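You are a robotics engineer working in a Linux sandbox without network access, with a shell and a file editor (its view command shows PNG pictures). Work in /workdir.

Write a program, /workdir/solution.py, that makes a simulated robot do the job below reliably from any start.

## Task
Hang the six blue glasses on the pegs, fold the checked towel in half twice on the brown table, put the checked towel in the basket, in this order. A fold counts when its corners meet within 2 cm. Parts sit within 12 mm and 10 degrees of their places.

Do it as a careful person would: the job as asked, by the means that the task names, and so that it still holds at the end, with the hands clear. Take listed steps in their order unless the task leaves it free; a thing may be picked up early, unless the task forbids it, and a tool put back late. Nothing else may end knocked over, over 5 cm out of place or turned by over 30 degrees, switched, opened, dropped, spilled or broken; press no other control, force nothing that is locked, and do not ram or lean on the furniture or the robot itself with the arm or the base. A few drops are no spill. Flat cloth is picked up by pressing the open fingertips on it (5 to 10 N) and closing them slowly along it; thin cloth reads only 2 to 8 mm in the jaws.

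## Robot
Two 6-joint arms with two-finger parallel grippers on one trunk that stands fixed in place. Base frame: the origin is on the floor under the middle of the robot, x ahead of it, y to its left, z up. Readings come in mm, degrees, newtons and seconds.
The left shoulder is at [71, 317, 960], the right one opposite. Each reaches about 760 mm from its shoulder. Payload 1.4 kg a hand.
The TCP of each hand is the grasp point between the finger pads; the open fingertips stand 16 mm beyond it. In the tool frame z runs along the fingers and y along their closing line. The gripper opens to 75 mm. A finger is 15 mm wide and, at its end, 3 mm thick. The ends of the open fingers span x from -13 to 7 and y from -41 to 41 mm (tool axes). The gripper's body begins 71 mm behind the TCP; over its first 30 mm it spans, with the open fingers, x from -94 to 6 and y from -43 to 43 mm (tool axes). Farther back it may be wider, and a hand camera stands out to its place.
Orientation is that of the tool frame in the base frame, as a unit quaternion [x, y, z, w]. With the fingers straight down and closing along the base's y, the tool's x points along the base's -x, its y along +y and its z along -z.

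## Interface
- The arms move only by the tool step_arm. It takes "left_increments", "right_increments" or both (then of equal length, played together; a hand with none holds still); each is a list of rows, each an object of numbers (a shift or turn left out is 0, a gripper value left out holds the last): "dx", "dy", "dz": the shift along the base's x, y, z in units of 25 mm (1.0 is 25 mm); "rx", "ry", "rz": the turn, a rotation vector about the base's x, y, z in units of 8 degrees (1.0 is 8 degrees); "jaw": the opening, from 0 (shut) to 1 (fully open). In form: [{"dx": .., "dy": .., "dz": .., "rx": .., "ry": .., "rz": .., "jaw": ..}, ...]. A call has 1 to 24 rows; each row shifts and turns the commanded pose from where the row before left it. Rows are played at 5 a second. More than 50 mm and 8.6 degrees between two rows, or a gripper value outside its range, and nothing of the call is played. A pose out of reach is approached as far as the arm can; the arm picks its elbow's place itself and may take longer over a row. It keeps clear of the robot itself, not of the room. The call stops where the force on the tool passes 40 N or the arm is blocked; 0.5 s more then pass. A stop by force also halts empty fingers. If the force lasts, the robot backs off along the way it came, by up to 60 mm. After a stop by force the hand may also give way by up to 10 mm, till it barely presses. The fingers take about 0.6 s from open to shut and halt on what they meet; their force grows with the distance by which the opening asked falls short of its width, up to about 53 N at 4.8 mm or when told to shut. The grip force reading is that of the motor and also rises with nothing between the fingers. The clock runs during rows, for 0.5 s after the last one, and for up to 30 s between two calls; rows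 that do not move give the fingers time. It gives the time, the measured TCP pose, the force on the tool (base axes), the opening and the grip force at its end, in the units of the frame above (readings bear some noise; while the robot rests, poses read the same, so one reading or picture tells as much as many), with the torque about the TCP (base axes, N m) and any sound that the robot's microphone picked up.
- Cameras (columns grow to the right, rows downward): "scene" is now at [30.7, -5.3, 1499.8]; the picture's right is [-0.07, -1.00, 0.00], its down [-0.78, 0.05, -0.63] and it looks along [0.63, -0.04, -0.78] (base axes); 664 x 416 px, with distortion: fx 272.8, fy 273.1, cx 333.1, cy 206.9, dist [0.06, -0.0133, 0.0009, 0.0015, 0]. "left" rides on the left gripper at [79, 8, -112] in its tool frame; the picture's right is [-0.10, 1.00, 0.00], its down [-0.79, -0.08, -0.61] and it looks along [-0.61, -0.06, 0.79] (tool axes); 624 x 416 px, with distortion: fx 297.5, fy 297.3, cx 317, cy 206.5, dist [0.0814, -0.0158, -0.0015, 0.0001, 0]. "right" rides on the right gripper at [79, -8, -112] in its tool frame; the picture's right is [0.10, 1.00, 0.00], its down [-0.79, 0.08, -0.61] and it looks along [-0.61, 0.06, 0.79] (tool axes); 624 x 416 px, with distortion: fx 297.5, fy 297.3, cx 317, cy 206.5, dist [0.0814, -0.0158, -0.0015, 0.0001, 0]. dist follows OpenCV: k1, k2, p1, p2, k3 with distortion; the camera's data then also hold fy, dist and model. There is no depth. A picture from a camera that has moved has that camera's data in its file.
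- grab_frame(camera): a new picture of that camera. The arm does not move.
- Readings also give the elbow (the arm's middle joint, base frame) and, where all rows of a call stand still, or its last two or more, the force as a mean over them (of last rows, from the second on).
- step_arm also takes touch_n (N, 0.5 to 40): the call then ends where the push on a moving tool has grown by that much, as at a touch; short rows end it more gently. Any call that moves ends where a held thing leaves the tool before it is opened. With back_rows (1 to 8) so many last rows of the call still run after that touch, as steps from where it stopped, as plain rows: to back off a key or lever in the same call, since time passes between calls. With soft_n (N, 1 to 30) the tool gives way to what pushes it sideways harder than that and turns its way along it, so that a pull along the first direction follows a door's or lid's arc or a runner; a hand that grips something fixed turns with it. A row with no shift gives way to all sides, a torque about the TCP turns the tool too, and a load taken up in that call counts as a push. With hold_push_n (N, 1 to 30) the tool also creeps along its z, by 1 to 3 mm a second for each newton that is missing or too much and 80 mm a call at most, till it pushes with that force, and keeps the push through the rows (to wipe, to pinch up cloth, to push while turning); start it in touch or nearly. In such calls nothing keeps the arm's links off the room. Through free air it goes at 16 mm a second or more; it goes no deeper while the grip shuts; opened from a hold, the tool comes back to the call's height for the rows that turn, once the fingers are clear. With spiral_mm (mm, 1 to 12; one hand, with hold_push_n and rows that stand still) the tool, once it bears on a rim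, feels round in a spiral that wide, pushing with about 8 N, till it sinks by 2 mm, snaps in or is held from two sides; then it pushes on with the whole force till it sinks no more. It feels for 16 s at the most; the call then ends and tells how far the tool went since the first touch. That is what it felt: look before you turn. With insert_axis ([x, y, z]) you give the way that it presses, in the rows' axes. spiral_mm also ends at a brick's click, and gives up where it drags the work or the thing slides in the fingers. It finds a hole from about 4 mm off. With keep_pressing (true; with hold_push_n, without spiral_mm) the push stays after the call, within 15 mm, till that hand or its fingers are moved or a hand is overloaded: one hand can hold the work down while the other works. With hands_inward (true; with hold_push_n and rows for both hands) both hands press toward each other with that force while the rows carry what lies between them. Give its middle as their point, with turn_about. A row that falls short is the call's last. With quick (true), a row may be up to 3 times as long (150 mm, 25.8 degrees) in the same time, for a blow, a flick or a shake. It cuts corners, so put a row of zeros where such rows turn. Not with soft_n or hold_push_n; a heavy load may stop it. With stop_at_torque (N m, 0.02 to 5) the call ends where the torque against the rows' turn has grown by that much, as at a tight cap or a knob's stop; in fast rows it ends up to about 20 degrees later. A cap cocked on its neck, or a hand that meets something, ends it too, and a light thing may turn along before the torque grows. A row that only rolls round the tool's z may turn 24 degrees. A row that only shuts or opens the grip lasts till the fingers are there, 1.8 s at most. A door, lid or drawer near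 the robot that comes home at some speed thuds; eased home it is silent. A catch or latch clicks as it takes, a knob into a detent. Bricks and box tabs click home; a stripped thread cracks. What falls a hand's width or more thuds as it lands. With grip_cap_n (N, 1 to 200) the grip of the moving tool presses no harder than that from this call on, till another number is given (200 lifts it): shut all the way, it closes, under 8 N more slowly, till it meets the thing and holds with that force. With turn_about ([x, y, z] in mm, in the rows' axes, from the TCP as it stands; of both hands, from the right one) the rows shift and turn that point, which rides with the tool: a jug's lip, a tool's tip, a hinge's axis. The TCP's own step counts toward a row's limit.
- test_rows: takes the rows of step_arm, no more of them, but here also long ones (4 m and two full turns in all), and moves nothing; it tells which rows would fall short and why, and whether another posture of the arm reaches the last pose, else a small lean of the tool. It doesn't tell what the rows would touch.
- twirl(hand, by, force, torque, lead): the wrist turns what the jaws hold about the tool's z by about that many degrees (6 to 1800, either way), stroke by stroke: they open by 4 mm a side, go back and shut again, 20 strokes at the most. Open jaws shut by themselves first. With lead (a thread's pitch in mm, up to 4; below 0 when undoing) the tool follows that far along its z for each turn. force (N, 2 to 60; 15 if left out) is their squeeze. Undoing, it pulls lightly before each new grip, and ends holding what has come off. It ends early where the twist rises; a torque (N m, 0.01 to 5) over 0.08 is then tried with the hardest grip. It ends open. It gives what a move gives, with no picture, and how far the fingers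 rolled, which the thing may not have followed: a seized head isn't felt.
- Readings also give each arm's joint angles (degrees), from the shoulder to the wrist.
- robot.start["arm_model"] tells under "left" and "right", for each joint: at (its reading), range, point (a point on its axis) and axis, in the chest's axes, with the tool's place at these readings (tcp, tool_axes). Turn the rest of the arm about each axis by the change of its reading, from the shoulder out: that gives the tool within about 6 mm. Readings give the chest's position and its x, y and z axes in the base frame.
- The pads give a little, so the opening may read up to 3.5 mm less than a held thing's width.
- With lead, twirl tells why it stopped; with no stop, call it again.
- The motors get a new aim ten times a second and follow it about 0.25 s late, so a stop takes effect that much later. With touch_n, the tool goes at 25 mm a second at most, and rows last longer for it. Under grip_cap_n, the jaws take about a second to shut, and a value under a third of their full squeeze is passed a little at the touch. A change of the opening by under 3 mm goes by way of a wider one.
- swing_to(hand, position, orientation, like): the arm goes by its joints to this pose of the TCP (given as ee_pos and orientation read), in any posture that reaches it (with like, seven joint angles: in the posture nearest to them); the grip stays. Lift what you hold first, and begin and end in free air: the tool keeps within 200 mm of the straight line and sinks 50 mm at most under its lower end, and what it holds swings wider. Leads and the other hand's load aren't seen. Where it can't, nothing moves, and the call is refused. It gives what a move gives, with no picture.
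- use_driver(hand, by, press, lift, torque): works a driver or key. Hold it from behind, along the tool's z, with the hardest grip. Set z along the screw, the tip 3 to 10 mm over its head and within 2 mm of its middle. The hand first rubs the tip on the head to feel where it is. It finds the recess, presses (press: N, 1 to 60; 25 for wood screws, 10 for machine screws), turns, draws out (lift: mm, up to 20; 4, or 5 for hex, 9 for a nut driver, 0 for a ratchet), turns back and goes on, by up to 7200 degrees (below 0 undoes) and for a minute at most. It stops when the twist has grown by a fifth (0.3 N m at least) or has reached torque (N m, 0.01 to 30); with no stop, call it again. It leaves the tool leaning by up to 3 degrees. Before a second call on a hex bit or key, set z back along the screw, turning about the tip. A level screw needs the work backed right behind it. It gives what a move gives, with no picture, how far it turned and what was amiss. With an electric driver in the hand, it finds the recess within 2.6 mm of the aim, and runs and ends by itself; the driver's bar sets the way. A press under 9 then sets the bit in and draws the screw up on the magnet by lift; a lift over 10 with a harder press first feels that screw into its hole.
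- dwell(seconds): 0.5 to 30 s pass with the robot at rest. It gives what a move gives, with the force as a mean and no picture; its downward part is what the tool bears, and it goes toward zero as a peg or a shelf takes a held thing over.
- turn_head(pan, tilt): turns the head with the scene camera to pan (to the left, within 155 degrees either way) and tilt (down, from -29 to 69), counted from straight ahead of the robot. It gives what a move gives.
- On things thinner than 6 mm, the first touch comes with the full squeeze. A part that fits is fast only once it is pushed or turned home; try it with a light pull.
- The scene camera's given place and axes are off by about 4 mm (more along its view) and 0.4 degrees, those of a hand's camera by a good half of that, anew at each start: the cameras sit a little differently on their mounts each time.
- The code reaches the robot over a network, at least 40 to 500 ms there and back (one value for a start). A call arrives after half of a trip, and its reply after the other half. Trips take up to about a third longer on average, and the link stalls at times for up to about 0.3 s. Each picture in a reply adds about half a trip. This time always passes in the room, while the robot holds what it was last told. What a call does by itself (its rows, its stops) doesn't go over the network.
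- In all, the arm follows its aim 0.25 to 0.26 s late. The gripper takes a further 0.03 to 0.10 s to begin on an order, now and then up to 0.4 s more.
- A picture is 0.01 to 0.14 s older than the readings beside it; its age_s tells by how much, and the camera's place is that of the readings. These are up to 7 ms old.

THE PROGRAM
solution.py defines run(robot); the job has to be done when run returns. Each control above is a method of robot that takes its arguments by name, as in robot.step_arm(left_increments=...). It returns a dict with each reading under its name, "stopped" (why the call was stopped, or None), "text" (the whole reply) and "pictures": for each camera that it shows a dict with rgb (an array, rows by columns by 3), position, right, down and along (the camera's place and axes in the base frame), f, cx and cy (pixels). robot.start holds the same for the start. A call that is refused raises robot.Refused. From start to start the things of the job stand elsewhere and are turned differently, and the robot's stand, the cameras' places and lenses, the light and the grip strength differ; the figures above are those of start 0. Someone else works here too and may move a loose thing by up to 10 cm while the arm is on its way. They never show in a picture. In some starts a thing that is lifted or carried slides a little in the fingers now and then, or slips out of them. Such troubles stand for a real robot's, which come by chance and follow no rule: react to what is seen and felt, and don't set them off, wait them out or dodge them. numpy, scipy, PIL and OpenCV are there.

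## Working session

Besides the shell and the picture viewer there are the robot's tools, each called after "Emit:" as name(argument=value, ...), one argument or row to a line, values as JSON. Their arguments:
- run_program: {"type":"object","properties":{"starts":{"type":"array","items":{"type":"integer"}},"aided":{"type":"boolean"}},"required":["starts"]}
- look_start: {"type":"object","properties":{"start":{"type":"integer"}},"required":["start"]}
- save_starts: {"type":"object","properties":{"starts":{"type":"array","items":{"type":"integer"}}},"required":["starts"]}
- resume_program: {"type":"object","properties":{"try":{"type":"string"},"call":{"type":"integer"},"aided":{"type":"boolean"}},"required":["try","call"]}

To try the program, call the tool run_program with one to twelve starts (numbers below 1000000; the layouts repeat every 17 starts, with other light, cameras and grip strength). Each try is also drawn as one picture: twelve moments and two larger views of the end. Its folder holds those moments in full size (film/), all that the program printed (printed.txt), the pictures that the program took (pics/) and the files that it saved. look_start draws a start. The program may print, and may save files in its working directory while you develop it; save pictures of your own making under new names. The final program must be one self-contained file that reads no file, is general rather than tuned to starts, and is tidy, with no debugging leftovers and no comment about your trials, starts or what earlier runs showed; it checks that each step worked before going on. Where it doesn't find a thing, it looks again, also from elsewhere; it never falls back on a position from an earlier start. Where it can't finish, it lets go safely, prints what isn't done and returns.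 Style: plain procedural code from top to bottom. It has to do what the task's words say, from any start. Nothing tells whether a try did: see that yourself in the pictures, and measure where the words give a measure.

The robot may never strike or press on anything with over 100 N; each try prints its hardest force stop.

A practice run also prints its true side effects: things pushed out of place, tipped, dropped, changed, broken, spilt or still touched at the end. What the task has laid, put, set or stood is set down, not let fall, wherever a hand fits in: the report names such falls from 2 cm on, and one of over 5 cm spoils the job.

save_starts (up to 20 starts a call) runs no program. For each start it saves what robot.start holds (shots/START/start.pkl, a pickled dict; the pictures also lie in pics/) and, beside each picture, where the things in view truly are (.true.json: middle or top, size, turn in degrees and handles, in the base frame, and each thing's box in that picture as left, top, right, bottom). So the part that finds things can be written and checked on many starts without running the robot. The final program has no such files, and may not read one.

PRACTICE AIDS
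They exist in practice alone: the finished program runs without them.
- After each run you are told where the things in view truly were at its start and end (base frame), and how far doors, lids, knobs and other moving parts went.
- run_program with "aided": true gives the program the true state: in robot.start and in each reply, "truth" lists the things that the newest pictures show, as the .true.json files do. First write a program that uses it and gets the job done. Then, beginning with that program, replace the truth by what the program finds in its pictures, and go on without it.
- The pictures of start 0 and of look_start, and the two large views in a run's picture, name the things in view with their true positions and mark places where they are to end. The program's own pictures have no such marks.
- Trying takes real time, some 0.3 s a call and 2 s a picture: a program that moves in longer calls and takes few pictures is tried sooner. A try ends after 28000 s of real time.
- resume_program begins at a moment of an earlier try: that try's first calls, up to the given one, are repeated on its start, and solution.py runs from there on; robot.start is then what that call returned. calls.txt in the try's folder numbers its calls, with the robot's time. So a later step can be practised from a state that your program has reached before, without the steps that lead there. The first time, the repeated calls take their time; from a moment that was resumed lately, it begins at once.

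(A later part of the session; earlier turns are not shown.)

```bash
cd /workdir/dev; cat parts/p2*.py
```

```text
# ---------------------------------------------------------------- cameras

TABLE_HUE = np.array([0.41, -0.43])     # log(red / green), log(blue / green) of the lit table


def look(camera):
    """A new picture, with the joint readings it was taken at."""
    view = dict(bot.robot.grab_frame(camera=camera)["pictures"][camera], name=camera)
    view["read"] = (np.array(view["position"], float),
                    Rotation.from_matrix([view["right"], view["down"], view["along"]]).as_matrix())
    view["joints"] = {hand: joints(hand) for hand in HANDS}
    view["sides"] = {hand: bot.arm[hand].side for hand in HANDS}
    view["widths"] = {hand: width(hand) for hand in HANDS}
    add_colours(view)
    return correct(view)


def add_colours(view):
    """Log colour ratios u and v, balanced so that the table has its known hue."""
    rgb = cv2.GaussianBlur(view["rgb"].astype(np.float32), (0, 0), 0.8)
    log = np.log(rgb + 8)
    hue = np.dstack([log[..., 0] - log[..., 1], log[..., 2] - log[..., 1]])
    bright = rgb[::3, ::3, 0] > 60
    samples, mode = hue[::3, ::3][bright], TABLE_HUE
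    for radius in (0.25, 0.15, 0.08, 0.06):
        near = np.linalg.norm(samples - mode, axis=1) < radius
        if near.sum() > 100:
            mode = np.median(samples[near], axis=0)
    level = np.median(rgb[::3, ::3, 0][bright][near]) if near.sum() > 100 else 140.0
    if near.sum() > 2500 or view["name"] not in bot.balance:
        bot.balance[view["name"]] = mode, level
    mode, level = bot.balance[view["name"]]
    hue += (TABLE_HUE - mode).astype(np.float32)
    view.update(u=hue[..., 0], v=hue[..., 1], light=rgb / level)


def corrected(view, errors):
    """Place and axes of a camera, given the errors of its arm and of its mount."""
    place, axes = view["read"]
    place, axes = place + errors[-6:-3] @ axes, turn(errors[-3:]) @ axes
    if view["name"] in HANDS:
        hand = view["name"]
        q, side = view["joints"][hand], view["sides"][hand]
        (p0, R0, _), (p1, R1, _) = forward(hand, q), forward(hand, true_joints(q, side, errors))
        place, axes = p1 + R1 @ R0.T @ (place - p0), axes @ R0 @ R1.T
    return place, axes


def correct(view):
    arm = bot.arm.get(view["name"])
    view["place"], view["axes"] = corrected(view, arm.errors if arm else bot.head_error)
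    return view


def project(view, points):
    """Pixels of points; those far outside the view get a pixel outside the picture."""
    X = (np.asarray(points, float) - view["place"]) @ view["axes"].T
    depth = np.maximum(X[..., 2], 1e-6)
    x, y = X[..., 0] / depth, X[..., 1] / depth
    outside = np.hypot(x, y) > 1.8
    x, y = np.where(outside, -1.8, x), np.where(outside, -1.8, y)
    k1, k2, p1, p2, k3 = view["dist"]
    r2 = np.minimum(x * x + y * y, 3.3)
    gain = 1 + r2 * (k1 + r2 * (k2 + r2 * k3))
    return np.stack([view["f"] * (x * gain + 2 * p1 * x * y + p2 * (r2 + 2 * x * x)) + view["cx"],
                     view["fy"] * (y * gain + 2 * p2 * x * y + p1 * (r2 + 2 * y * y)) + view["cy"]], -1)


def sight_lines(view, pixels):
    """Directions of pixels in the camera's own axes, scaled to a depth of 1."""
    if not len(pixels):
        return np.zeros((0, 3))
    K = np.array([[view["f"], 0, view["cx"]], [0, view["fy"], view["cy"]], [0, 0, 1.0]])
    flat = cv2.undistortPoints(np.asarray(pixels, float).reshape(-1, 1, 2), K,
                               np.array(view["dist"], float))[:, 0]
    return np.c_[flat, np.ones(len(flat))]


def on_level(place, axes, lines, z):
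    rays = lines @ axes
    return place + rays * ((z - place[2]) / np.minimum(rays[:, 2], -1e-3))[:, None]


def robot_mask(view):
    """The pixels that the robot itself may cover."""
    mask = np.zeros(view["u"].shape, np.uint8)
    for hand in HANDS:
        q = true_joints(view["joints"][hand], view["sides"][hand], bot.arm[hand].errors)
        tip, R, _ = forward(hand, q)
        half = view["widths"][hand] / 2
        parts = [[(x, side * (half + y), z) for xs, ys, z in (((-14, 4), (-2, 5), 2), ((-30, 8), (-2, 36), -78))
                  for x in xs for y in ys] for side in (-1, 1)]
        parts.append(list(itertools.product((-60, 8), (-62, 62), (-95, -72))))
        for part in parts:
            pixels = project(view, tip + np.array(part) @ R.T)
            if pixels.min() > -150:
                cv2.fillConvexPoly(mask, cv2.convexHull(pixels.astype(np.int32)), 1)
        for ball in arm_balls(hand, q) if hand != view["name"] else []:
            reach, pixel = dist(ball[:3], view["place"]), project(view, ball[:3])
            depth = (ball[:3] - view["place"]) @ view["axes"][2]
            if depth > 0.5 * reach:
                cv2.circle(mask, pixel.astype(int).tolist(), int(view["f"] * ball[3] * reach / depth ** 2), 1, -1)
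    return mask > 0


def plan_grid(centre, half, cell):
    """Points of a square map seen from above; its rows run along x and its columns along y."""
    steps = np.arange(-half, half + cell / 2, cell)
    return np.dstack(np.meshgrid(centre[0] + steps, centre[1] + steps, indexing="ij"))


def from_above(view, layer, grid, z=TABLE, outside=0.0):
    """A layer of a picture, resampled on a map at the height z."""
    pixels = project(view, np.dstack([grid, np.full(grid.shape[:2], z)])).astype(np.float32)
    return cv2.remap(layer.astype(np.float32), pixels[..., 0], pixels[..., 1], cv2.INTER_LINEAR,
                     borderValue=outside)


def disc(radius):
    return cv2.getStructuringElement(cv2.MORPH_ELLIPSE, (2 * int(radius) + 1,) * 2)


def grown(mask, cells):
    return cv2.dilate(mask.astype(np.uint8), disc(cells)) > 0


def shrunk(mask, cells):
    return cv2.erode(mask.astype(np.uint8), disc(cells)) > 0


def biggest(mask, weight=None):
    labels, count = ndi.label(mask)
    sizes = ndi.sum(mask if weight is None else weight, labels, np.arange(1, count + 1))
    return labels == 1 + np.argmax(sizes) if count else mask


def map_point(grid, cell_index):
    return grid[0, 0] + np.asarray(cell_index, float) * (grid[1, 1] - grid[0, 0])


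# ---------------------------------------------------------------- calibration

def table_spots(view):
    """Sight lines to the light spots of the table cloth."""
    grid = plan_grid((600, 50), 640, 2.0)
    plain = np.hypot(view["u"] - 0.39, 0.7 * (view["v"] + 0.44)) < 0.11
    plain = ndi.binary_erosion(ndi.binary_closing(plain, iterations=2), iterations=3)
    known = (from_above(view, plain, grid) > 0.99).astype(np.float32)
    shade = from_above(view, np.log(view["light"][..., :2].sum(2) + 0.05), grid) * known
    fine, coarse = (cv2.GaussianBlur(shade, (0, 0), s) / (cv2.GaussianBlur(known, (0, 0), s) + 1e-3)
                    for s in (2.2, 8))
    spots = (fine - coarse) * known
    peaks = (spots == ndi.maximum_filter(spots, 13)) & (spots > 0.035)
    peaks &= ndi.distance_transform_edt(known) > 5
    found = []
    for i, j in np.argwhere(peaks[6:-6, 6:-6]):
        patch = np.maximum(spots[i:i + 13, j:j + 13] - 0.5 * spots[i + 6, j + 6], 0)
        point = at(map_point(grid, np.array(ndi.center_of_mass(patch)) + (i, j)), TABLE)
        if unit(view["place"] - point)[2] > 0.3:
            found.append(point)
    return sight_lines(view, project(view, found) if found else [])


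def pair_spots(place, axes, lines, marks, within):
    """Pairs (spot of a hand's picture, spot of the scene picture) that lie in the same direction."""
    rays, wanted = lines @ axes, marks - place
    cosine = (rays / np.linalg.norm(rays, axis=1)[:, None]) @ (
        wanted / np.linalg.norm(wanted, axis=1)[:, None]).T
    angle = np.degrees(np.arccos(np.minimum(cosine.max(1), 1)))
    return np.flatnonzero(angle < within), cosine.argmax(1)[angle < within], angle


def first_offsets(hand, views, marks):
    """Joint offsets that give the twist of the tool at which most spots agree."""
    frames = [forward(hand, view["joints"][hand]) for view in views]

    def agreement(twist):
        total = 0.0
        for view, (tip, R, _) in zip(views, frames):
            spin = turn(R @ twist)
            angle = pair_spots(tip + spin @ (view["read"][0] - tip), view["read"][1] @ spin.T,
                               view["spots"], marks, 0)[2]
            total += np.exp(-(angle / 1.8) ** 2).sum()
        return total - 0.01 * np.dot(twist, twist)

    twist = max(itertools.product(np.arange(-7.5, 8, 1.5), repeat=3), key=agreement)
    J = np.vstack([J / [[8], [8], [8], [0.02], [0.02], [0.02]] for _, _, J in frames])
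    wanted = np.concatenate([np.r_[0, 0, 0, R @ twist / 0.02] for _, R, _ in frames])
    return np.linalg.lstsq(J, wanted, rcond=None)[0]


def slopes(function, x, step=0.02):
    """Value of a function and its Jacobian."""
    value = function(x)
    return value, np.array([(function(x + dx) - value) / step for dx in step * np.eye(len(x))]).T


def calibrate(scene, views, tolerance):
    """Find the errors of both arms and of the cameras from spots that two cameras both see."""
    for view in [scene] + views:
        if "spots" not in view:
            view["spots"] = table_spots(view)
    views = [view for view in views if len(view["spots"]) > 1]
    marks = on_level(*scene["read"], scene["spots"], TABLE)
    spread = np.r_[1, 3, 3, 3, 2, 2, [0.8] * 6, 0.15, 0.1, 0.1, 0.3, 0.3, 0.3, [1.5] * 3, [0.2] * 3]
    usual = np.r_[np.zeros(12), 0.1, 0, 0, 0.2, 0.3, 0.1, np.zeros(6)]
    spread, usual = np.r_[spread, spread, 3, 3, 5, [0.35] * 3], np.r_[usual, usual, np.zeros(6)]
    x = usual.copy()
    for k, hand in enumerate(HANDS):
        own = [view for view in views if view["name"] == hand]
        if len(own) < 3 or len(marks) < 6:
            return False
        x[24 * k:24 * k + 6] = first_offsets(hand, own, marks)

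    for within in (3.5, 3.0, 2.5, 2.0, 2.0, 1.6, 1.6):
        normal, pull = np.diag(spread ** -2.0), (usual - x) / spread ** 2
        left_over = {hand: [] for hand in HANDS}
        marks = on_level(*corrected(scene, x[48:]), scene["spots"], TABLE)
        for view in views:
            hand = view["name"]
            used = np.r_[24 * HANDS.index(hand) + np.arange(24), 48:54]
            own, other, _ = pair_spots(*corrected(view, x[used[:24]]), view["spots"], marks, within)

            def misses(errors):
                place, axes = corrected(view, errors[:24])
                X = (on_level(*corrected(scene, errors[24:]), scene["spots"][other], TABLE) - place) @ axes.T
                q = view["joints"][hand]
                tip = forward(hand, true_joints(q, 0, errors))[0] - forward(hand, q)[0]
                return np.r_[(X - view["spots"][own] * X[:, 2:])[:, :2].ravel(), tip / 10]

            miss, J = slopes(misses, x[used])
            slack = J[:, :6] * 0.15
            weight = np.linalg.inv(np.diag(4 + miss ** 2) + slack @ slack.T)
            normal[np.ix_(used, used)] += J.T @ weight @ J
            pull[used] -= J.T @ weight @ miss
            left_over[hand] += list(np.abs(miss[:-3]))
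        x += np.linalg.solve(normal, pull)
    dbg("calib", [(len(m) // 2, round(float(np.median(m)), 2)) for m in left_over.values()], sum(len(v["spots"]) for v in views), len(marks), "\n", x[:24], "\n", x[24:48], x[48:])  #DBG
    for k, hand in enumerate(HANDS):
        bot.arm[hand].errors = x[24 * k:24 * k + 24]
        bot.arm[hand].goal, bot.arm[hand].aim = angles(hand), where(hand)
    bot.head_error = x[48:]
    return all(len(miss) >= 36 and np.median(miss) < tolerance for miss in left_over.values())


def ready_pose(hand):
    """Where a hand waits, clear of the table and of the scene camera's view."""
    side = 1 if hand == "left" else -1
    return np.array([250.0, 430.0 * side, 1000.0]), tool(30 * side, 25)


def swing_home(hand):
    """Go to the waiting place by the joints, which also makes the motors' aim known again."""
    arm = bot.arm[hand]
    q = read_joints(inverse(hand, ready_pose(hand))[0], 0, arm.errors)
    tip, R, _ = forward(hand, q)
    like = np.zeros(7)
    like[arm.used] = q
    try:
        bot.now = bot.robot.swing_to(hand=hand, position=(tip - R @ TIP).tolist(), like=like.tolist(),
                                     orientation=Rotation.from_matrix(R).as_quat().tolist())
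    except bot.robot.Refused:
        dbg("swing refused")  #DBG
        return
    restart_aim(hand, q, bool(bot.now["stopped"]))
    dbg("swing"); dbg_call([hand])  #DBG


def park(hands=HANDS):
    """Rise, and take the hands back to their waiting places."""
    routes = {}
    for hand in hands:
        p, R = bot.arm[hand].aim
        if dist(p, ready_pose(hand)[0]) > 8 or bot.arm[hand].unsure:
            routes[hand] = [leaned(hand, at(p, max(p[2], 890)), R), ready_pose(hand)]
    try:
        if routes:
            travel(routes, step=44, rest=1)
    except Miss:
        pass
    for hand in 2 * list(hands):
        if bot.arm[hand].unsure:
            swing_home(hand)


def survey():
    """Look at the table from many postures, and calibrate the arms and the cameras with it."""
    travel({hand: [ready_pose(hand)] for hand in HANDS}, step=44)
    bot.now = bot.robot.turn_head(pan=6, tilt=52)
    bot.first_scene, bot.views = look("scene"), []
    stops = [(400, 430, 950, 12, 0, 0), (450, 330, 910, 22, 12, 15), (390, 200, 950, 14, -12, -18),
             (470, 60, 920, 30, 10, 20), (380, -20, 905, 16, 25, -5), (420, 120, 905, 24, -10, 0),
             (500, 400, 930, 40, 0, -15), (400, 300, 905, 6, 14, 12)]
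    for again in (0, 1):
        for x, y, z, tilt, yaw, roll in stops:
            places = {"left": np.array([x + 30 * again, y, z]),
                      "right": np.array([x + 30 * again, y - 370, z])}
            travel({hand: [(p, tool(bearing(hand, p) + yaw, tilt + 6 * again + 10 * (p[1] > 0 and hand == "right"), roll))]
                    for hand, p in places.items()}, step=44, rest=2)
            bot.views += [look(hand) for hand in HANDS]
        if calibrate(bot.first_scene, bot.views, 2.2 + again):
            return
    raise Trouble("the cameras do not agree on where the table is")
```

```bash
cd /workdir/dev; cat parts/p3*.py
```

```text
# ---------------------------------------------------------------- seeing the glasses and the stand

GLASS = ((28.4, 0.0), (25.45, 47.5), (22.5, 95.0))      # radius at each height, rim down
PEG = ((21.7, 0.0), (15.0, 64.0), (11.0, 69.0))
PLATE = TABLE + 6
RING = np.array([at(toward(angle), 0) for angle in range(0, 360, 15)])


def solid(foot, profile, axes=np.eye(3)):
    return foot + np.vstack([RING * radius + UP * height for radius, height in profile]) @ axes.T


def on_stand(stand, points):
    """Points given in the axes of the stand (x, y, turn), in the base frame."""
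    return at(stand, PLATE) + np.array(points, float) @ turn([0, 0, stand[2]]).T


def pegs(stand):
    return on_stand(stand, list(itertools.product((-36.25, 36.25), (-72, 0, 72), [0])))


def stand_solids(stand):
    plate = on_stand(stand, list(itertools.product((-69.5, 69.5), np.linspace(-110, 110, 4), (-6, 0))))
    return [plate] + [solid(peg, PEG) for peg in pegs(stand)]


def paint(view, solids):
    """The pixels that these convex solids cover."""
    mask = np.zeros(view["u"].shape, np.uint8)
    for points in solids:
        X = (points - view["place"]) @ view["axes"].T
        points = points[np.hypot(X[:, 0], X[:, 1]) < 1.8 * X[:, 2]]
        if len(points) > 5:
            hull = cv2.convexHull(project(view, points).astype(np.float32))[:, 0]
            out = hull - hull.mean(0)
            hull -= 0.5 * out / (np.linalg.norm(out, axis=1)[:, None] + 1e-6)
            cv2.fillConvexPoly(mask, np.round(hull * 16).astype(np.int32), 1, shift=4)
    return mask


def evidence(view):
    """For each pixel, from -1 to 1, whether it shows a blue glass and whether the red stand."""
    u, v, free = view["u"], view["v"], ~robot_mask(view)
    blue = np.clip((v - u - 0.12) / 0.2, -1, 1)
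    blue = np.where(view["light"][..., 2] > 0.25, blue, np.minimum(blue, -0.3))
    red = np.clip(np.minimum(u - 0.55, u + v - 0.28) / 0.12, -1, 1)
    return (blue * free).astype(np.float32), (red * (free & ~grown(blue > 0, 2))).astype(np.float32)


def fit(view, layer, solids_of, guess, spread):
    """The values near guess whose solids best cover the layer, and their share of agreement."""
    guess, spread = np.array(guess, float), np.array(spread, float)
    size = np.sqrt(paint(view, solids_of(guess)).sum() + 100.0)

    def cost(x):
        mask = paint(view, solids_of(guess + x * spread))
        return 0.3 * x @ x - cv2.mean(layer, mask)[0] * cv2.countNonZero(mask) / size

    x = np.zeros(len(guess))
    for step in (0.8, -0.3):
        simplex = x + np.vstack([0 * x, step * np.eye(len(x))])
        x = minimize(cost, x, method="Nelder-Mead",
                     options=dict(initial_simplex=simplex, xatol=0.03, fatol=0.05, maxfev=120)).x
    under = layer[paint(view, solids_of(guess + x * spread)) > 0]
    return guess + x * spread, float(under.sum() / (np.abs(under).sum() + 0.15 * len(under) + 20))


def fit_glass(view, blue, guess, others, spread=10):
    """Foot of the glass near guess, and how well it agrees with the picture."""
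    layer = np.where(paint(view, [solid(foot, GLASS) for foot in others]) > 0, np.minimum(blue, 0), blue)
    xy, share = fit(view, layer, lambda xy: [solid(at(xy, guess[2]), GLASS)], guess[:2], (spread, spread))
    return at(xy, guess[2]), share


def find_stand(view, red):
    grid = plan_grid((550, 300), 400, 4.0)
    cover = cv2.blur(from_above(view, red, grid, PLATE), (55, 35))
    xy = grid[np.unravel_index(cover.argmax(), cover.shape)]
    guesses = [np.r_[xy, angle] for angle in (0, 60, -60)] + bot.stands[-1:]
    fits = [fit(view, red, stand_solids, guess, (25, 25, 15)) for guess in guesses]
    return max(fits, key=lambda found: red[paint(view, stand_solids(found[0])) > 0].sum())


def find_glasses(view, blue, known):
    """Feet of all glasses that stand in view, beginning with the known ones."""
    grid, glasses = plan_grid((550, 250), 450, 3.0), list(known)
    while len(glasses) < 6:
        layer = np.where(paint(view, [solid(foot, GLASS) for foot in glasses]) > 0, np.minimum(blue, 0), blue)
        score = sum(cv2.filter2D(from_above(view, layer, grid, TABLE + 4 + height), -1,
                                 disc(radius / 3) / disc(radius / 3).sum()) for radius, height in GLASS)
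        for foot in glasses:
            score[np.linalg.norm(grid - foot[:2], axis=2) < 45] = -1
        if score.max() < 0.5:
            break
        glasses.append(at(grid[np.unravel_index(score.argmax(), score.shape)], TABLE + 4))
        for i in 2 * list(range(len(glasses) - 1, len(known) - 1, -1)):
            if dist(glasses[i], glasses[-1]) < 140:
                glasses[i] = fit_glass(view, blue, glasses[i], glasses[:i] + glasses[i + 1:], 20)[0]
    return glasses


def glass_scene(view):
    """The loose glasses and the numbers of the pegs that bear one."""
    blue, red = evidence(view)
    stand, share = find_stand(view, red)
    if share < 0.3:
        raise Miss("the stand is not to be seen")
    if not bot.stands or np.abs(stand - bot.stands[-1]).max() > 5:
        bot.stands.append(stand)
        bot.stand = None
    places = pegs(stand)
    taken = []
    for i, peg in enumerate(places):
        tops = project(view, solid(peg, ((16, 95), (8, 95), (12, 60)))).round().astype(int)
        under = blue[np.clip(tops[:, 1], 0, len(blue) - 1), np.clip(tops[:, 0], 0, blue.shape[1] - 1)]
        if (under > 0).mean() > 0.85:
            taken.append(i)
    loose = find_glasses(view, blue, places[taken])[len(taken):]
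    dbg("scene: stand", stand, share, "taken", taken, "loose", np.array(loose).tolist() and np.array(loose)[:, :2].round().tolist())  #DBG
    return loose, taken


# ---------------------------------------------------------------- hanging the glasses

HOLD = np.array([-8.0, 0.0, -26.0])     # from the fingertips to where a glass's axis is gripped
TAPER = 0.124                           # of a glass's width, for each mm of its height
GRIP_HEIGHT = 77.0                      # above the rim
CARRY = 868.0                           # height of a carried rim: above all other glasses
JAW_AT_TRAY, JAW_AT_STAND = 69.0, 61.0


def glass_pose(foot, R):
    return foot + UP * GRIP_HEIGHT - R @ HOLD, R


def hand_gap(pose, opening, posts):
    """The gap between a hand and upright posts (x, y, radius, top)."""
    balls = [(x, side * (opening + thick) / 2, z, thick / 2) for side in (-1, 1) for x in (-14, -2)
             for z, thick in ((0, 3), (-15, 8), (-30, 14), (-50, 23))]
    balls += [(x, y, -100, 16) for x in (-85, -45, -10) for y in (-45, 0, 45)]
    balls = np.array(balls + [(40, 0, -150, 22), (*CAMERA, 26), (0, 0, -150, 45)], float)
    centres, posts = pose[0] + balls[:, :3] @ pose[1].T, np.array(list(posts) + [(0, 0, 2000, TABLE - 20)])
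    beside = np.linalg.norm(centres[:, None, :2] - posts[:, :2], axis=2) - posts[:, 2]
    above = centres[:, 2:] - posts[:, 3]
    gaps = np.where((beside > 0) & (above > 0), np.hypot(beside, above), np.maximum(beside, above))
    return (gaps - balls[:, 3:]).min()


def best_axes(foot, tilt, opening, posts):
    """The roomiest way to hold a glass at foot with this tilt: its merit and the tool's axes."""
    ways = []
    for yaw in (0, -10, 10, -20, 20, -32, 32, -45, 45, -60, 60):
        R = tool(bearing("left", foot) + yaw, tilt)
        ways.append((min(hand_gap(glass_pose(foot, R), opening, posts), 16) - abs(yaw) / 12, R))
    for merit, R in sorted(ways, key=lambda way: -way[0]):
        if all(reaches("left", glass_pose(at(foot, z), R)) for z in (CARRY, foot[2])):
            return merit, R
    return -100.0, None


def plan_carry(loose, taken):
    """Which glass goes on which peg next, and the tool's axes at either end."""
    places, plans = pegs(bot.stand), []
    outer = np.sign(bearing("left", bot.stand))
    peg = max(set(range(6)) - set(taken), key=lambda i: 4 * places[i][0] + outer * places[i][1])

    def posts(glass):
        return ([(*foot[:2], 25, foot[2] + 95) for foot in loose + list(places[taken]) if foot is not glass]
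                + [(*places[i][:2], 17, PLATE + 69) for i in range(6) if i != peg])

    tilts = [tilt for tilt in range(5, 66, 5) if best_axes(places[peg], tilt, JAW_AT_STAND, [])[1] is not None]
    for tilt, glass in itertools.product(tilts[:5], loose):
        room, pick = best_axes(glass, tilt, JAW_AT_TRAY, posts(glass))
        more_room, put = best_axes(places[peg], tilt, JAW_AT_STAND, posts(glass))
        if pick is not None and put is not None:
            merit = min(room, more_room) + (room + more_room) / 4 - abs(tilt - 10) / 5 - glass[0] / 30 + outer * glass[1] / 60
            plans.append((merit, glass, peg, pick, put))
            if merit >= max(plan[0] for plan in plans): best = (room, more_room, tilt, peg, glass)  #DBG
    if not plans:
        raise Trouble("a glass or its peg is out of reach")
    dbg("plan", *best)  #DBG
    return max(plans, key=lambda plan: plan[0])[1:]


def measure_stand():
    """The stand's place as the left hand's own camera sees it."""
    seen, found = bot.stands[-1], []
    azimuth = bearing("left", seen)
    for back, height, tilt in ((135, 905, 28), (75, 895, 38)):
        go("left", leaned("left", at(seen[:2] - back * toward(azimuth), height), tool(azimuth, tilt)),
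           jaw=FULL_JAW, step=44, rest=2)
        view = look("left")
        x, share = fit(view, evidence(view)[1], lambda x: [points + UP * x[3] for points in stand_solids(x)],
                       np.r_[seen, 0], (8, 8, 1.5, 3))
        dbg("stand", x - np.r_[seen, 0], share)  #DBG
        found += [x[:3]] if share > 0.3 else []
    if not found:
        raise Miss("the stand is not where it was")
    return np.mean(found, axis=0)


def glass_slide():
    """How far the held glass has slid down; the fingers close along its taper as it does."""
    if width("left") < 40:
        raise Miss("the glass slipped out of the fingers")
    slid = max(bot.grip - width("left"), 0) / TAPER
    bot.held, bot.grip = bot.held - UP @ where("left")[1] * slid, width("left")
    return slid


def pick_glass(glass, R, others):
    """Look at the glass from close by, grip it and lift it. Gives the place it stood at."""
    outward = at(toward(heading(R[:, 1]) - 90), 0)
    go("left", leaned("left", at(glass, 915) - 25 * outward, tool(heading(outward), 12)),
       jaw=JAW_AT_TRAY, step=44, rest=2)
    view = look("left")
    blue = evidence(view)[0]
    others = [fit_glass(view, blue, foot, [glass] + others[:i] + others[i + 1:], 5)[0]
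              if dist(foot, glass) < 140 else foot for i, foot in enumerate(others)]
    foot, share = fit_glass(view, blue, glass, others)
    dbg("glass", glass, foot - glass, share)  #DBG
    if share < 0.6 or dist(foot, glass) > 18:
        raise Miss("the glass is not where it was")
    pose = glass_pose(foot, R)
    go("left", raised(pose, 70), raised(pose, 45), step=25)
    go("left", pose, step=14, rest=2)
    if lag("left")[2] > 10:
        raise Miss("the fingers met something beside the glass")
    settle(["left"], within=7, tries=1)
    set_jaws({"left": 0}, rows=5)
    if not 43 < width("left") < 58:
        raise Miss("the glass is not in the fingers")
    tip, axes = where("left")
    bot.held, bot.grip = (foot - tip) @ axes, width("left")
    go("left", raised(pose, 25), step=10)
    go("left", raised(pose, CARRY - foot[2] + 4), step=25)
    return foot


def see_held_glass(view, blue, R, others):
    """Where the held glass's foot is, in the tool frame; the glass stood upright at the axes R."""
    tip, axes = where("left")
    seen_through = [(0.98 * radius, height) for radius, height in GLASS]

    def placed(x):
        upright, pitch, across = axes @ R.T, turn(axes[:, 1] * x[3]), axes[:, 1]
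        shift = np.cross(across, upright[:, 2]) * x[0] + across * x[1] + upright[:, 2] * x[2]
        return tip + axes @ HOLD + pitch @ axes @ (bot.held - HOLD) + shift, pitch @ upright

    layer = np.where(paint(view, [solid(foot, GLASS) for foot in others]) > 0, np.minimum(blue, 0), blue)
    x, share = fit(view, layer, lambda x: [solid(placed(x)[0], seen_through, placed(x)[1])],
                   np.zeros(4), (4, 2, 5, 4))
    dbg("held", x, share)  #DBG
    return (placed(x)[0] - tip) @ axes


def lower_glass(place, R):
    """Set the held glass down at a place and leave it. Tells whether it got all the way down."""
    def pose(height):
        return at(place, height) - R @ bot.held, R

    go("left", pose(CARRY), pose(PLATE + 86), step=18, rest=2)
    settle(["left"], within=6, tries=1)
    for height in (PLATE + 45, place[2] - 3):
        go("left", pose(height), step=12, rest=2)
        if lag("left")[2] > 14:
            go("left", pose(CARRY), step=18)
            return False
    set_jaws({"left": JAW_AT_STAND}, rows=4)
    go("left", pose(place[2] + 30), step=12)
    go("left", pose(place[2] + 85), step=25)
    return True


def put_glass(peg, R, others):
    """Check the grip and the stand from close by, and let the held glass down over a peg."""
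    outward, place = at(toward(heading(R[:, 1]) - 90), 0), pegs(bot.stand)[peg]
    ahead = at(place, CARRY + 4) - 50 * outward - R @ bot.held, R
    go("left", *[leaned("left", *raised(pose, 24)) for pose in (bot.arm["left"].aim, ahead)], ahead, step=28, rest=2)
    glass_slide()
    view = look("left")
    blue, red = evidence(view)
    bot.held = see_held_glass(view, blue, R, others)
    under = red[paint(view, stand_solids(bot.stand)) > 0]
    dbg("stand agrees", under.sum() / (np.abs(under).sum() + 1500))  #DBG
    return under.sum() > -0.25 * (np.abs(under).sum() + 1500) and lower_glass(place, R)


def hang_one_glass():
    """Hang the next glass. Tells whether all of them hang already."""
    park(["left"])
    loose, taken = glass_scene(look("scene"))
    if len(taken) == 6:
        return True
    if not loose:
        raise Miss("a glass is missing")
    if bot.stand is None:
        bot.stand = measure_stand()
    if bot.tray is None:
        bot.tray = np.r_[np.mean(loose, axis=0)[:2], 0]
    glass, peg, pick, put = plan_carry(loose, taken)
    others = [foot for foot in loose if foot is not glass] + list(pegs(bot.stand)[taken])
    foot = pick_glass(glass, pick, others)
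    if glass_slide() > 14 or not put_glass(peg, put, others):
        dbg("PUT BACK")  #DBG
        bot.stand = None
        lower_glass(foot, pick)
    return False


def hang_glasses():
    bot.stands, bot.tray = [], None
    for _ in range(16):
        try:
            if hang_one_glass():
                return
        except Miss as miss:
            dbg("MISS", miss)  #DBG
            set_jaws({"left": JAW_AT_TRAY})
    raise Trouble("not all glasses hang on their pegs")
```

```bash
cd /workdir/dev; cat parts/p4*.py
```

```text
# ---------------------------------------------------------------- seeing the towel and what stands round it

LONG, SHORT = 376.0, 280.0                                  # the open towel
CHECK = 35.5                                                # the period of its pattern
BASKET, TRAY = (140.0, 130.0, 50.0), (90.0, 130.0, 10.0)    # half length, half width, height


def rim(place, size, z):
    """Points round a box that stands at (x, y, turn), at the height z."""
    steps = np.linspace(-1, 1, 21)
    ring = [(a, b, 0) for a in steps for b in steps if max(abs(a), abs(b)) == 1]
    return at(place, z) + (np.array(ring) * size) @ turn([0, 0, place[2]]).T


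def box(place, size):
    return np.vstack([rim(place, size, TABLE), rim(place, size, TABLE + size[2])])


def find_box(view, layer, size, around, half):
    """The place (x, y, turn) of the box that shows in a layer, and its share of agreement."""
    layer = (layer * ~robot_mask(view)).astype(np.float32)
    grid = plan_grid(around, half, 5.0)
    cover = cv2.blur(from_above(view, layer, grid, TABLE + size[2] / 2), (int(size[1] / 2.8), int(size[0] / 2.8)))
    xy = grid[np.unravel_index(cover.argmax(), cover.shape)]
    fits = [fit(view, layer, lambda x: [box(x, size)], np.r_[xy, angle], (25, 25, 15)) for angle in (0, 30, -30)]
    return max(fits, key=lambda found: layer[paint(view, [box(found[0], size)]) > 0].sum())


def find_basket(view):
    u, v, light = view["u"], view["v"], view["light"][..., 1]
    straw = np.clip(np.minimum.reduce([0.28 - u, -0.24 - v, u - v - 0.34]) / 0.06, -1, 1)
    straw = np.where(light > 0.5, straw, np.minimum(straw, 0))
    straw[grown(shrunk(v > -0.15, 1), 2) & (straw < 0)] = -0.15
    place, share = find_box(view, straw, BASKET, (480, -300), 330)
    dbg("basket", place, share)  #DBG
    if share < 0.4:
        raise Miss("the basket is not to be seen")
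    return place


def find_tray(view):
    u, v = view["u"], view["v"]
    white = np.clip(np.minimum(0.2 - u, 0.5 - (u - v)) / 0.08, -1, 1)
    white[grown((u > 0.2) & (u + v > 0.2), 4)] = -0.15
    white[paint(view, [solid(foot, GLASS) for foot in pegs(bot.stands[-1])]) > 0] = 0
    place, share = find_box(view, white, TRAY, bot.tray[:2], 190)
    dbg("tray", place, share)  #DBG
    return place if share > 0.5 else bot.tray


def find_edge(view):
    """The x of the table's near edge."""
    grid = plan_grid((500, 50), 450, 3.0)[:, 50:250]
    known = from_above(view, robot_mask(view), grid, outside=1.0) < 0.01
    lit = (np.hypot(view["u"] - 0.4, view["v"] + 0.44) < 0.12) & (view["light"][..., 0] > 0.72)
    share = ((from_above(view, lit, grid) > 0.5) & known).sum(1) / np.maximum(known.sum(1), 40)
    return grid[np.argmax(ndi.minimum_filter1d(share, 15, origin=-7) > 0.2), 0, 0]


def choose_site(view):
    """The roomiest place for the open towel: the middle of its near hem, its heading and the gaps beside it."""
    bot.tray, bot.basket = find_tray(view), find_basket(view)
    beside = np.vstack([rim(bot.tray, TRAY, 0), stand_solids(bot.stands[-1])[0]]), rim(bot.basket, BASKET, 0)
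    sites, near = [], max(bot.edge + 36, 308)
    for y, yaw in itertools.product(range(-150, 250, 4), range(-8, 9, 2)):
        hem, axes = np.array([near + LONG / 2 * abs(toward(yaw)[1]), y]), np.c_[toward(yaw), toward(yaw + 90)]
        gaps = [(np.abs((points[:, :2] - hem) @ axes - (SHORT / 2, 0)) - (SHORT / 2, LONG / 2)).max(axis=1).min()
                for points in beside]
        gap = min(gaps[0] - 6, gaps[1])
        sites.append((min(gap, 18) + min(gap, 50) / 5 - 1.2 * abs(yaw) - abs(y) / 20, hem, yaw, gaps))
    _, hem, yaw, gaps = max(sites, key=lambda site: site[0])
    bot.site = SimpleNamespace(hem=hem, yaw=yaw, out=toward(yaw), left=toward(yaw + 90), gaps=gaps)
    dbg("site", bot.edge, hem, yaw, np.array(gaps))  #DBG


def on_site(out, left=0.0):
    return bot.site.hem + bot.site.out * out + bot.site.left * left


def towel_map(view, centre, half, cell, thick=0, z=TABLE + 2):
    """A towel this thick, seen from above: its mask, its pattern and the cells where it cannot be told."""
    grid = plan_grid(centre, half, cell)

    def mapped(layer, level=z, outside=0.0):
        return from_above(view, layer, grid, level, outside)

    def closed(mask, radius):
        return shrunk(grown(mask, radius / cell), radius / cell)

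    u, v, light = view["u"], view["v"], view["light"][..., 1]
    other = (v - u > 0.25) & (v > 0.05)
    yellow = u - v - np.interp(light, (0.8, 1.05), (0.58, 0.36))
    cloth = np.where(other, -0.3, np.clip(np.maximum.reduce([(v + 0.22) * 2, -yellow, u - 0.6]), -0.3, 0.3))
    stand = stand_solids(bot.stands[-1]) + [solid(foot, GLASS) for foot in pegs(bot.stands[-1])]
    hidden, robot = grown(mapped(paint(view, stand)) > 0.5, 7 / cell) | (grid[..., 0] < bot.edge + 2), robot_mask(view)
    for level in {z, z + thick}:
        hidden |= mapped(robot, level, 1.0) > 0.01
    cloth = (mapped(cloth) > 0) & (mapped(cloth, z + thick) > 0) & ~hidden
    red = (mapped((u > 0.24) & ((v > -0.19) | (u > 0.55)) & (u + v > 0.1)) > 0.5) & ~hidden
    pale = (mapped((u < 0.12) & (yellow < -0.06) & ~other) > 0.5) & ~hidden
    red &= ~grown(shrunk(red, 24 / cell), 32 / cell) & grown(pale, 16 / cell)
    pink = (mapped((u > 0.1) & (u + v > 0.1)) > 0.5) & cloth
    cloth &= ~grown(mapped(paint(view, [box(bot.tray, TRAY)])) > 0.5, 10 / cell) | closed(pink, 16)
    cloth = closed(cloth & grown(red, 48 / cell), 3)
    cloth = grown(shrunk(ndi.binary_fill_holes(cloth), 2 / cell), 2 / cell)
    return SimpleNamespace(grid=grid, cell=cell, mask=biggest(cloth, red), unknown=hidden,
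                           dye=mapped(u - np.log(light + 0.05), z + thick))


def outline(towel):
    """The towel's outline in steps of 1 mm, and where it is truly seen."""
    contours = cv2.findContours(towel.mask.astype(np.uint8), cv2.RETR_EXTERNAL, cv2.CHAIN_APPROX_NONE)[0]
    if not contours or len(contours[0]) * towel.cell < 80:
        return np.zeros((0, 2)), np.zeros(0, bool)
    cells = contours[0][:, 0, ::-1]
    doubtful = grown(np.pad(towel.unknown[1:-1, 1:-1], 1, constant_values=True), 4 / towel.cell)
    line = ndi.gaussian_filter1d(map_point(towel.grid, cells), 1.5 / towel.cell, axis=0, mode="wrap")
    along = np.r_[0, np.cumsum(np.linalg.norm(np.diff(line, axis=0), axis=1))]
    steps = np.arange(along[-1])
    return (np.array([np.interp(steps, along, column) for column in line.T]).T,
            np.interp(steps, along, doubtful[tuple(cells.T)]) == 0)


def fit_line(points):
    """A point and the direction of the line through points, and how far they stray from it."""
    middle = points.mean(0)
    _, spread, axes = np.linalg.svd(points - middle, full_matrices=False)
    return middle, axes[0] * np.sign(axes[0] @ (points[-1] - points[0])), spread[1] / len(points) ** 0.5


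def tips(towel, span=40):
    """The pointed places of the towel's outline."""
    line, seen = outline(towel)
    if len(line) < 3 * span:
        return []
    before, after = np.roll(line, span // 2, 0) - line, np.roll(line, -span // 2, 0) - line
    turning = np.sign(cv2.contourArea(line.astype(np.float32), True))
    opening = (turning * (np.arctan2(*before.T[::-1]) - np.arctan2(*after.T[::-1]))) % (2 * np.pi)
    found = []
    for i in np.flatnonzero((opening == ndi.minimum_filter1d(opening, span, mode="wrap")) & (opening < 2.6)):
        if not seen.take(range(i - span * 3 // 4, i + span * 3 // 4), mode="wrap").all():
            continue
        (a, da, stray_a), (b, db, stray_b) = (
            fit_line(line.take(i + way * np.arange(7, span), 0, mode="wrap")) for way in (-1, 1))
        angle = np.degrees(np.arccos(np.clip(da @ db, -1, 1)))
        tip = SimpleNamespace(at=line[i], inward=unit(unit(a - line[i]) + unit(b - line[i])), angle=angle,
                              edges=(da, db), stray=max(stray_a, stray_b), blunt=20.0)
        if 25 < angle < 150:
            meeting = a + da * np.linalg.solve(np.c_[da, -db], b - a)[0]
            tip.blunt = dist(meeting, line[i])
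            if tip.blunt < 8:
                tip.at = meeting
        found.append(tip)
    return found


def on_map(towel, layer, points):
    return ndi.map_coordinates(layer, np.moveaxis((points - towel.grid[0, 0]) / towel.cell, -1, 0), order=1, mode="nearest")


def frame_of(towel):
    """The least rectangle round the towel, and the share of the open towel's area that it covers."""
    cells = np.argwhere(towel.mask).astype(np.float32)
    if len(cells) * towel.cell ** 2 < 3000:
        raise Miss("the towel is not to be seen")
    corners = map_point(towel.grid, cv2.boxPoints(cv2.minAreaRect(cells)))
    short, long = sorted((corners[1] - corners[0], corners[2] - corners[1]), key=np.linalg.norm)
    frame = SimpleNamespace(middle=corners.mean(0), long=np.linalg.norm(long), short=np.linalg.norm(short),
                            along=unit(long) * (1 if long[1] > 0 else -1), corners=corners,
                            area=len(cells) * towel.cell ** 2 / (LONG * SHORT))
    frame.across = np.array([frame.along[1], -frame.along[0]])
    frame.filled = frame.area * LONG * SHORT / (frame.long * frame.short)
    return frame


def edge_line(towel, point, outward, half, within=40):
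    """The straight piece of the outline near point that faces outward."""
    line, seen = outline(towel)
    along = np.array([outward[1], -outward[0]])
    course = np.abs((np.roll(line, 6, 0) - np.roll(line, -6, 0)) @ np.c_[along, outward])
    near = (np.abs((line - point) @ np.c_[along, outward]) < (half, within)).all(axis=1)
    points = line[near & seen & (course[:, 0] > course[:, 1])]
    if len(points) < 0.6 * half:
        raise Miss("an edge of the towel is not to be seen")
    return fit_line(points[np.argsort(points @ along)])


def crossing(a, b):
    return a[0] + a[1] * np.linalg.solve(np.c_[a[1], -b[1]], b[0] - a[0])[0]


def end_near(towel, guess, depth):
    """An end of the towel: its near corner, and the ways from there along the near edge and out along the end."""
    near = edge_line(towel, guess.corner + guess.inward * 70, -guess.out, 55)
    hem = edge_line(towel, guess.corner + guess.out * depth / 2, -guess.inward, depth / 2 - 15)
    end = SimpleNamespace(corner=crossing(near, hem), inward=near[1] * np.sign(near[1] @ guess.inward),
                          out=hem[1] * np.sign(hem[1] @ guess.out), stray=max(near[2], hem[2]))
    end.ear = np.linalg.norm(outline(towel)[0] - end.corner, axis=1).min()
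    end.clean = end.ear < 14 and abs(end.inward @ end.out) < 0.2 and end.stray < 3
    return end


def ends_of(towel, depth):
    """The left and the right end of a towel that lies square before the robot."""
    frame = frame_of(towel)
    along = max(frame.along, frame.across, -frame.across, key=lambda way: way[1])
    out = np.array([along[1], -along[0]])
    half = np.abs((frame.corners - frame.middle) @ np.c_[along, out]).max(axis=0)
    return {hand: end_near(towel, SimpleNamespace(
        corner=frame.middle + side * along * half[0] - out * half[1], inward=-side * along, out=out), depth)
        for hand, side in SIDES.items()}


def stripe(towel, start, way, aside):
    """How far from start along way a red stripe lies, up to whole periods of the pattern."""
    steps = np.linspace(0, CHECK, 24, endpoint=False)
    dye = on_map(towel, towel.dye, start + (steps + 14)[:, None, None] * way + (steps + 24)[:, None] * aside)
    return 14 + np.angle(dye.mean(1) @ np.exp(2j * np.pi * steps / CHECK)) * CHECK / (2 * np.pi)
```

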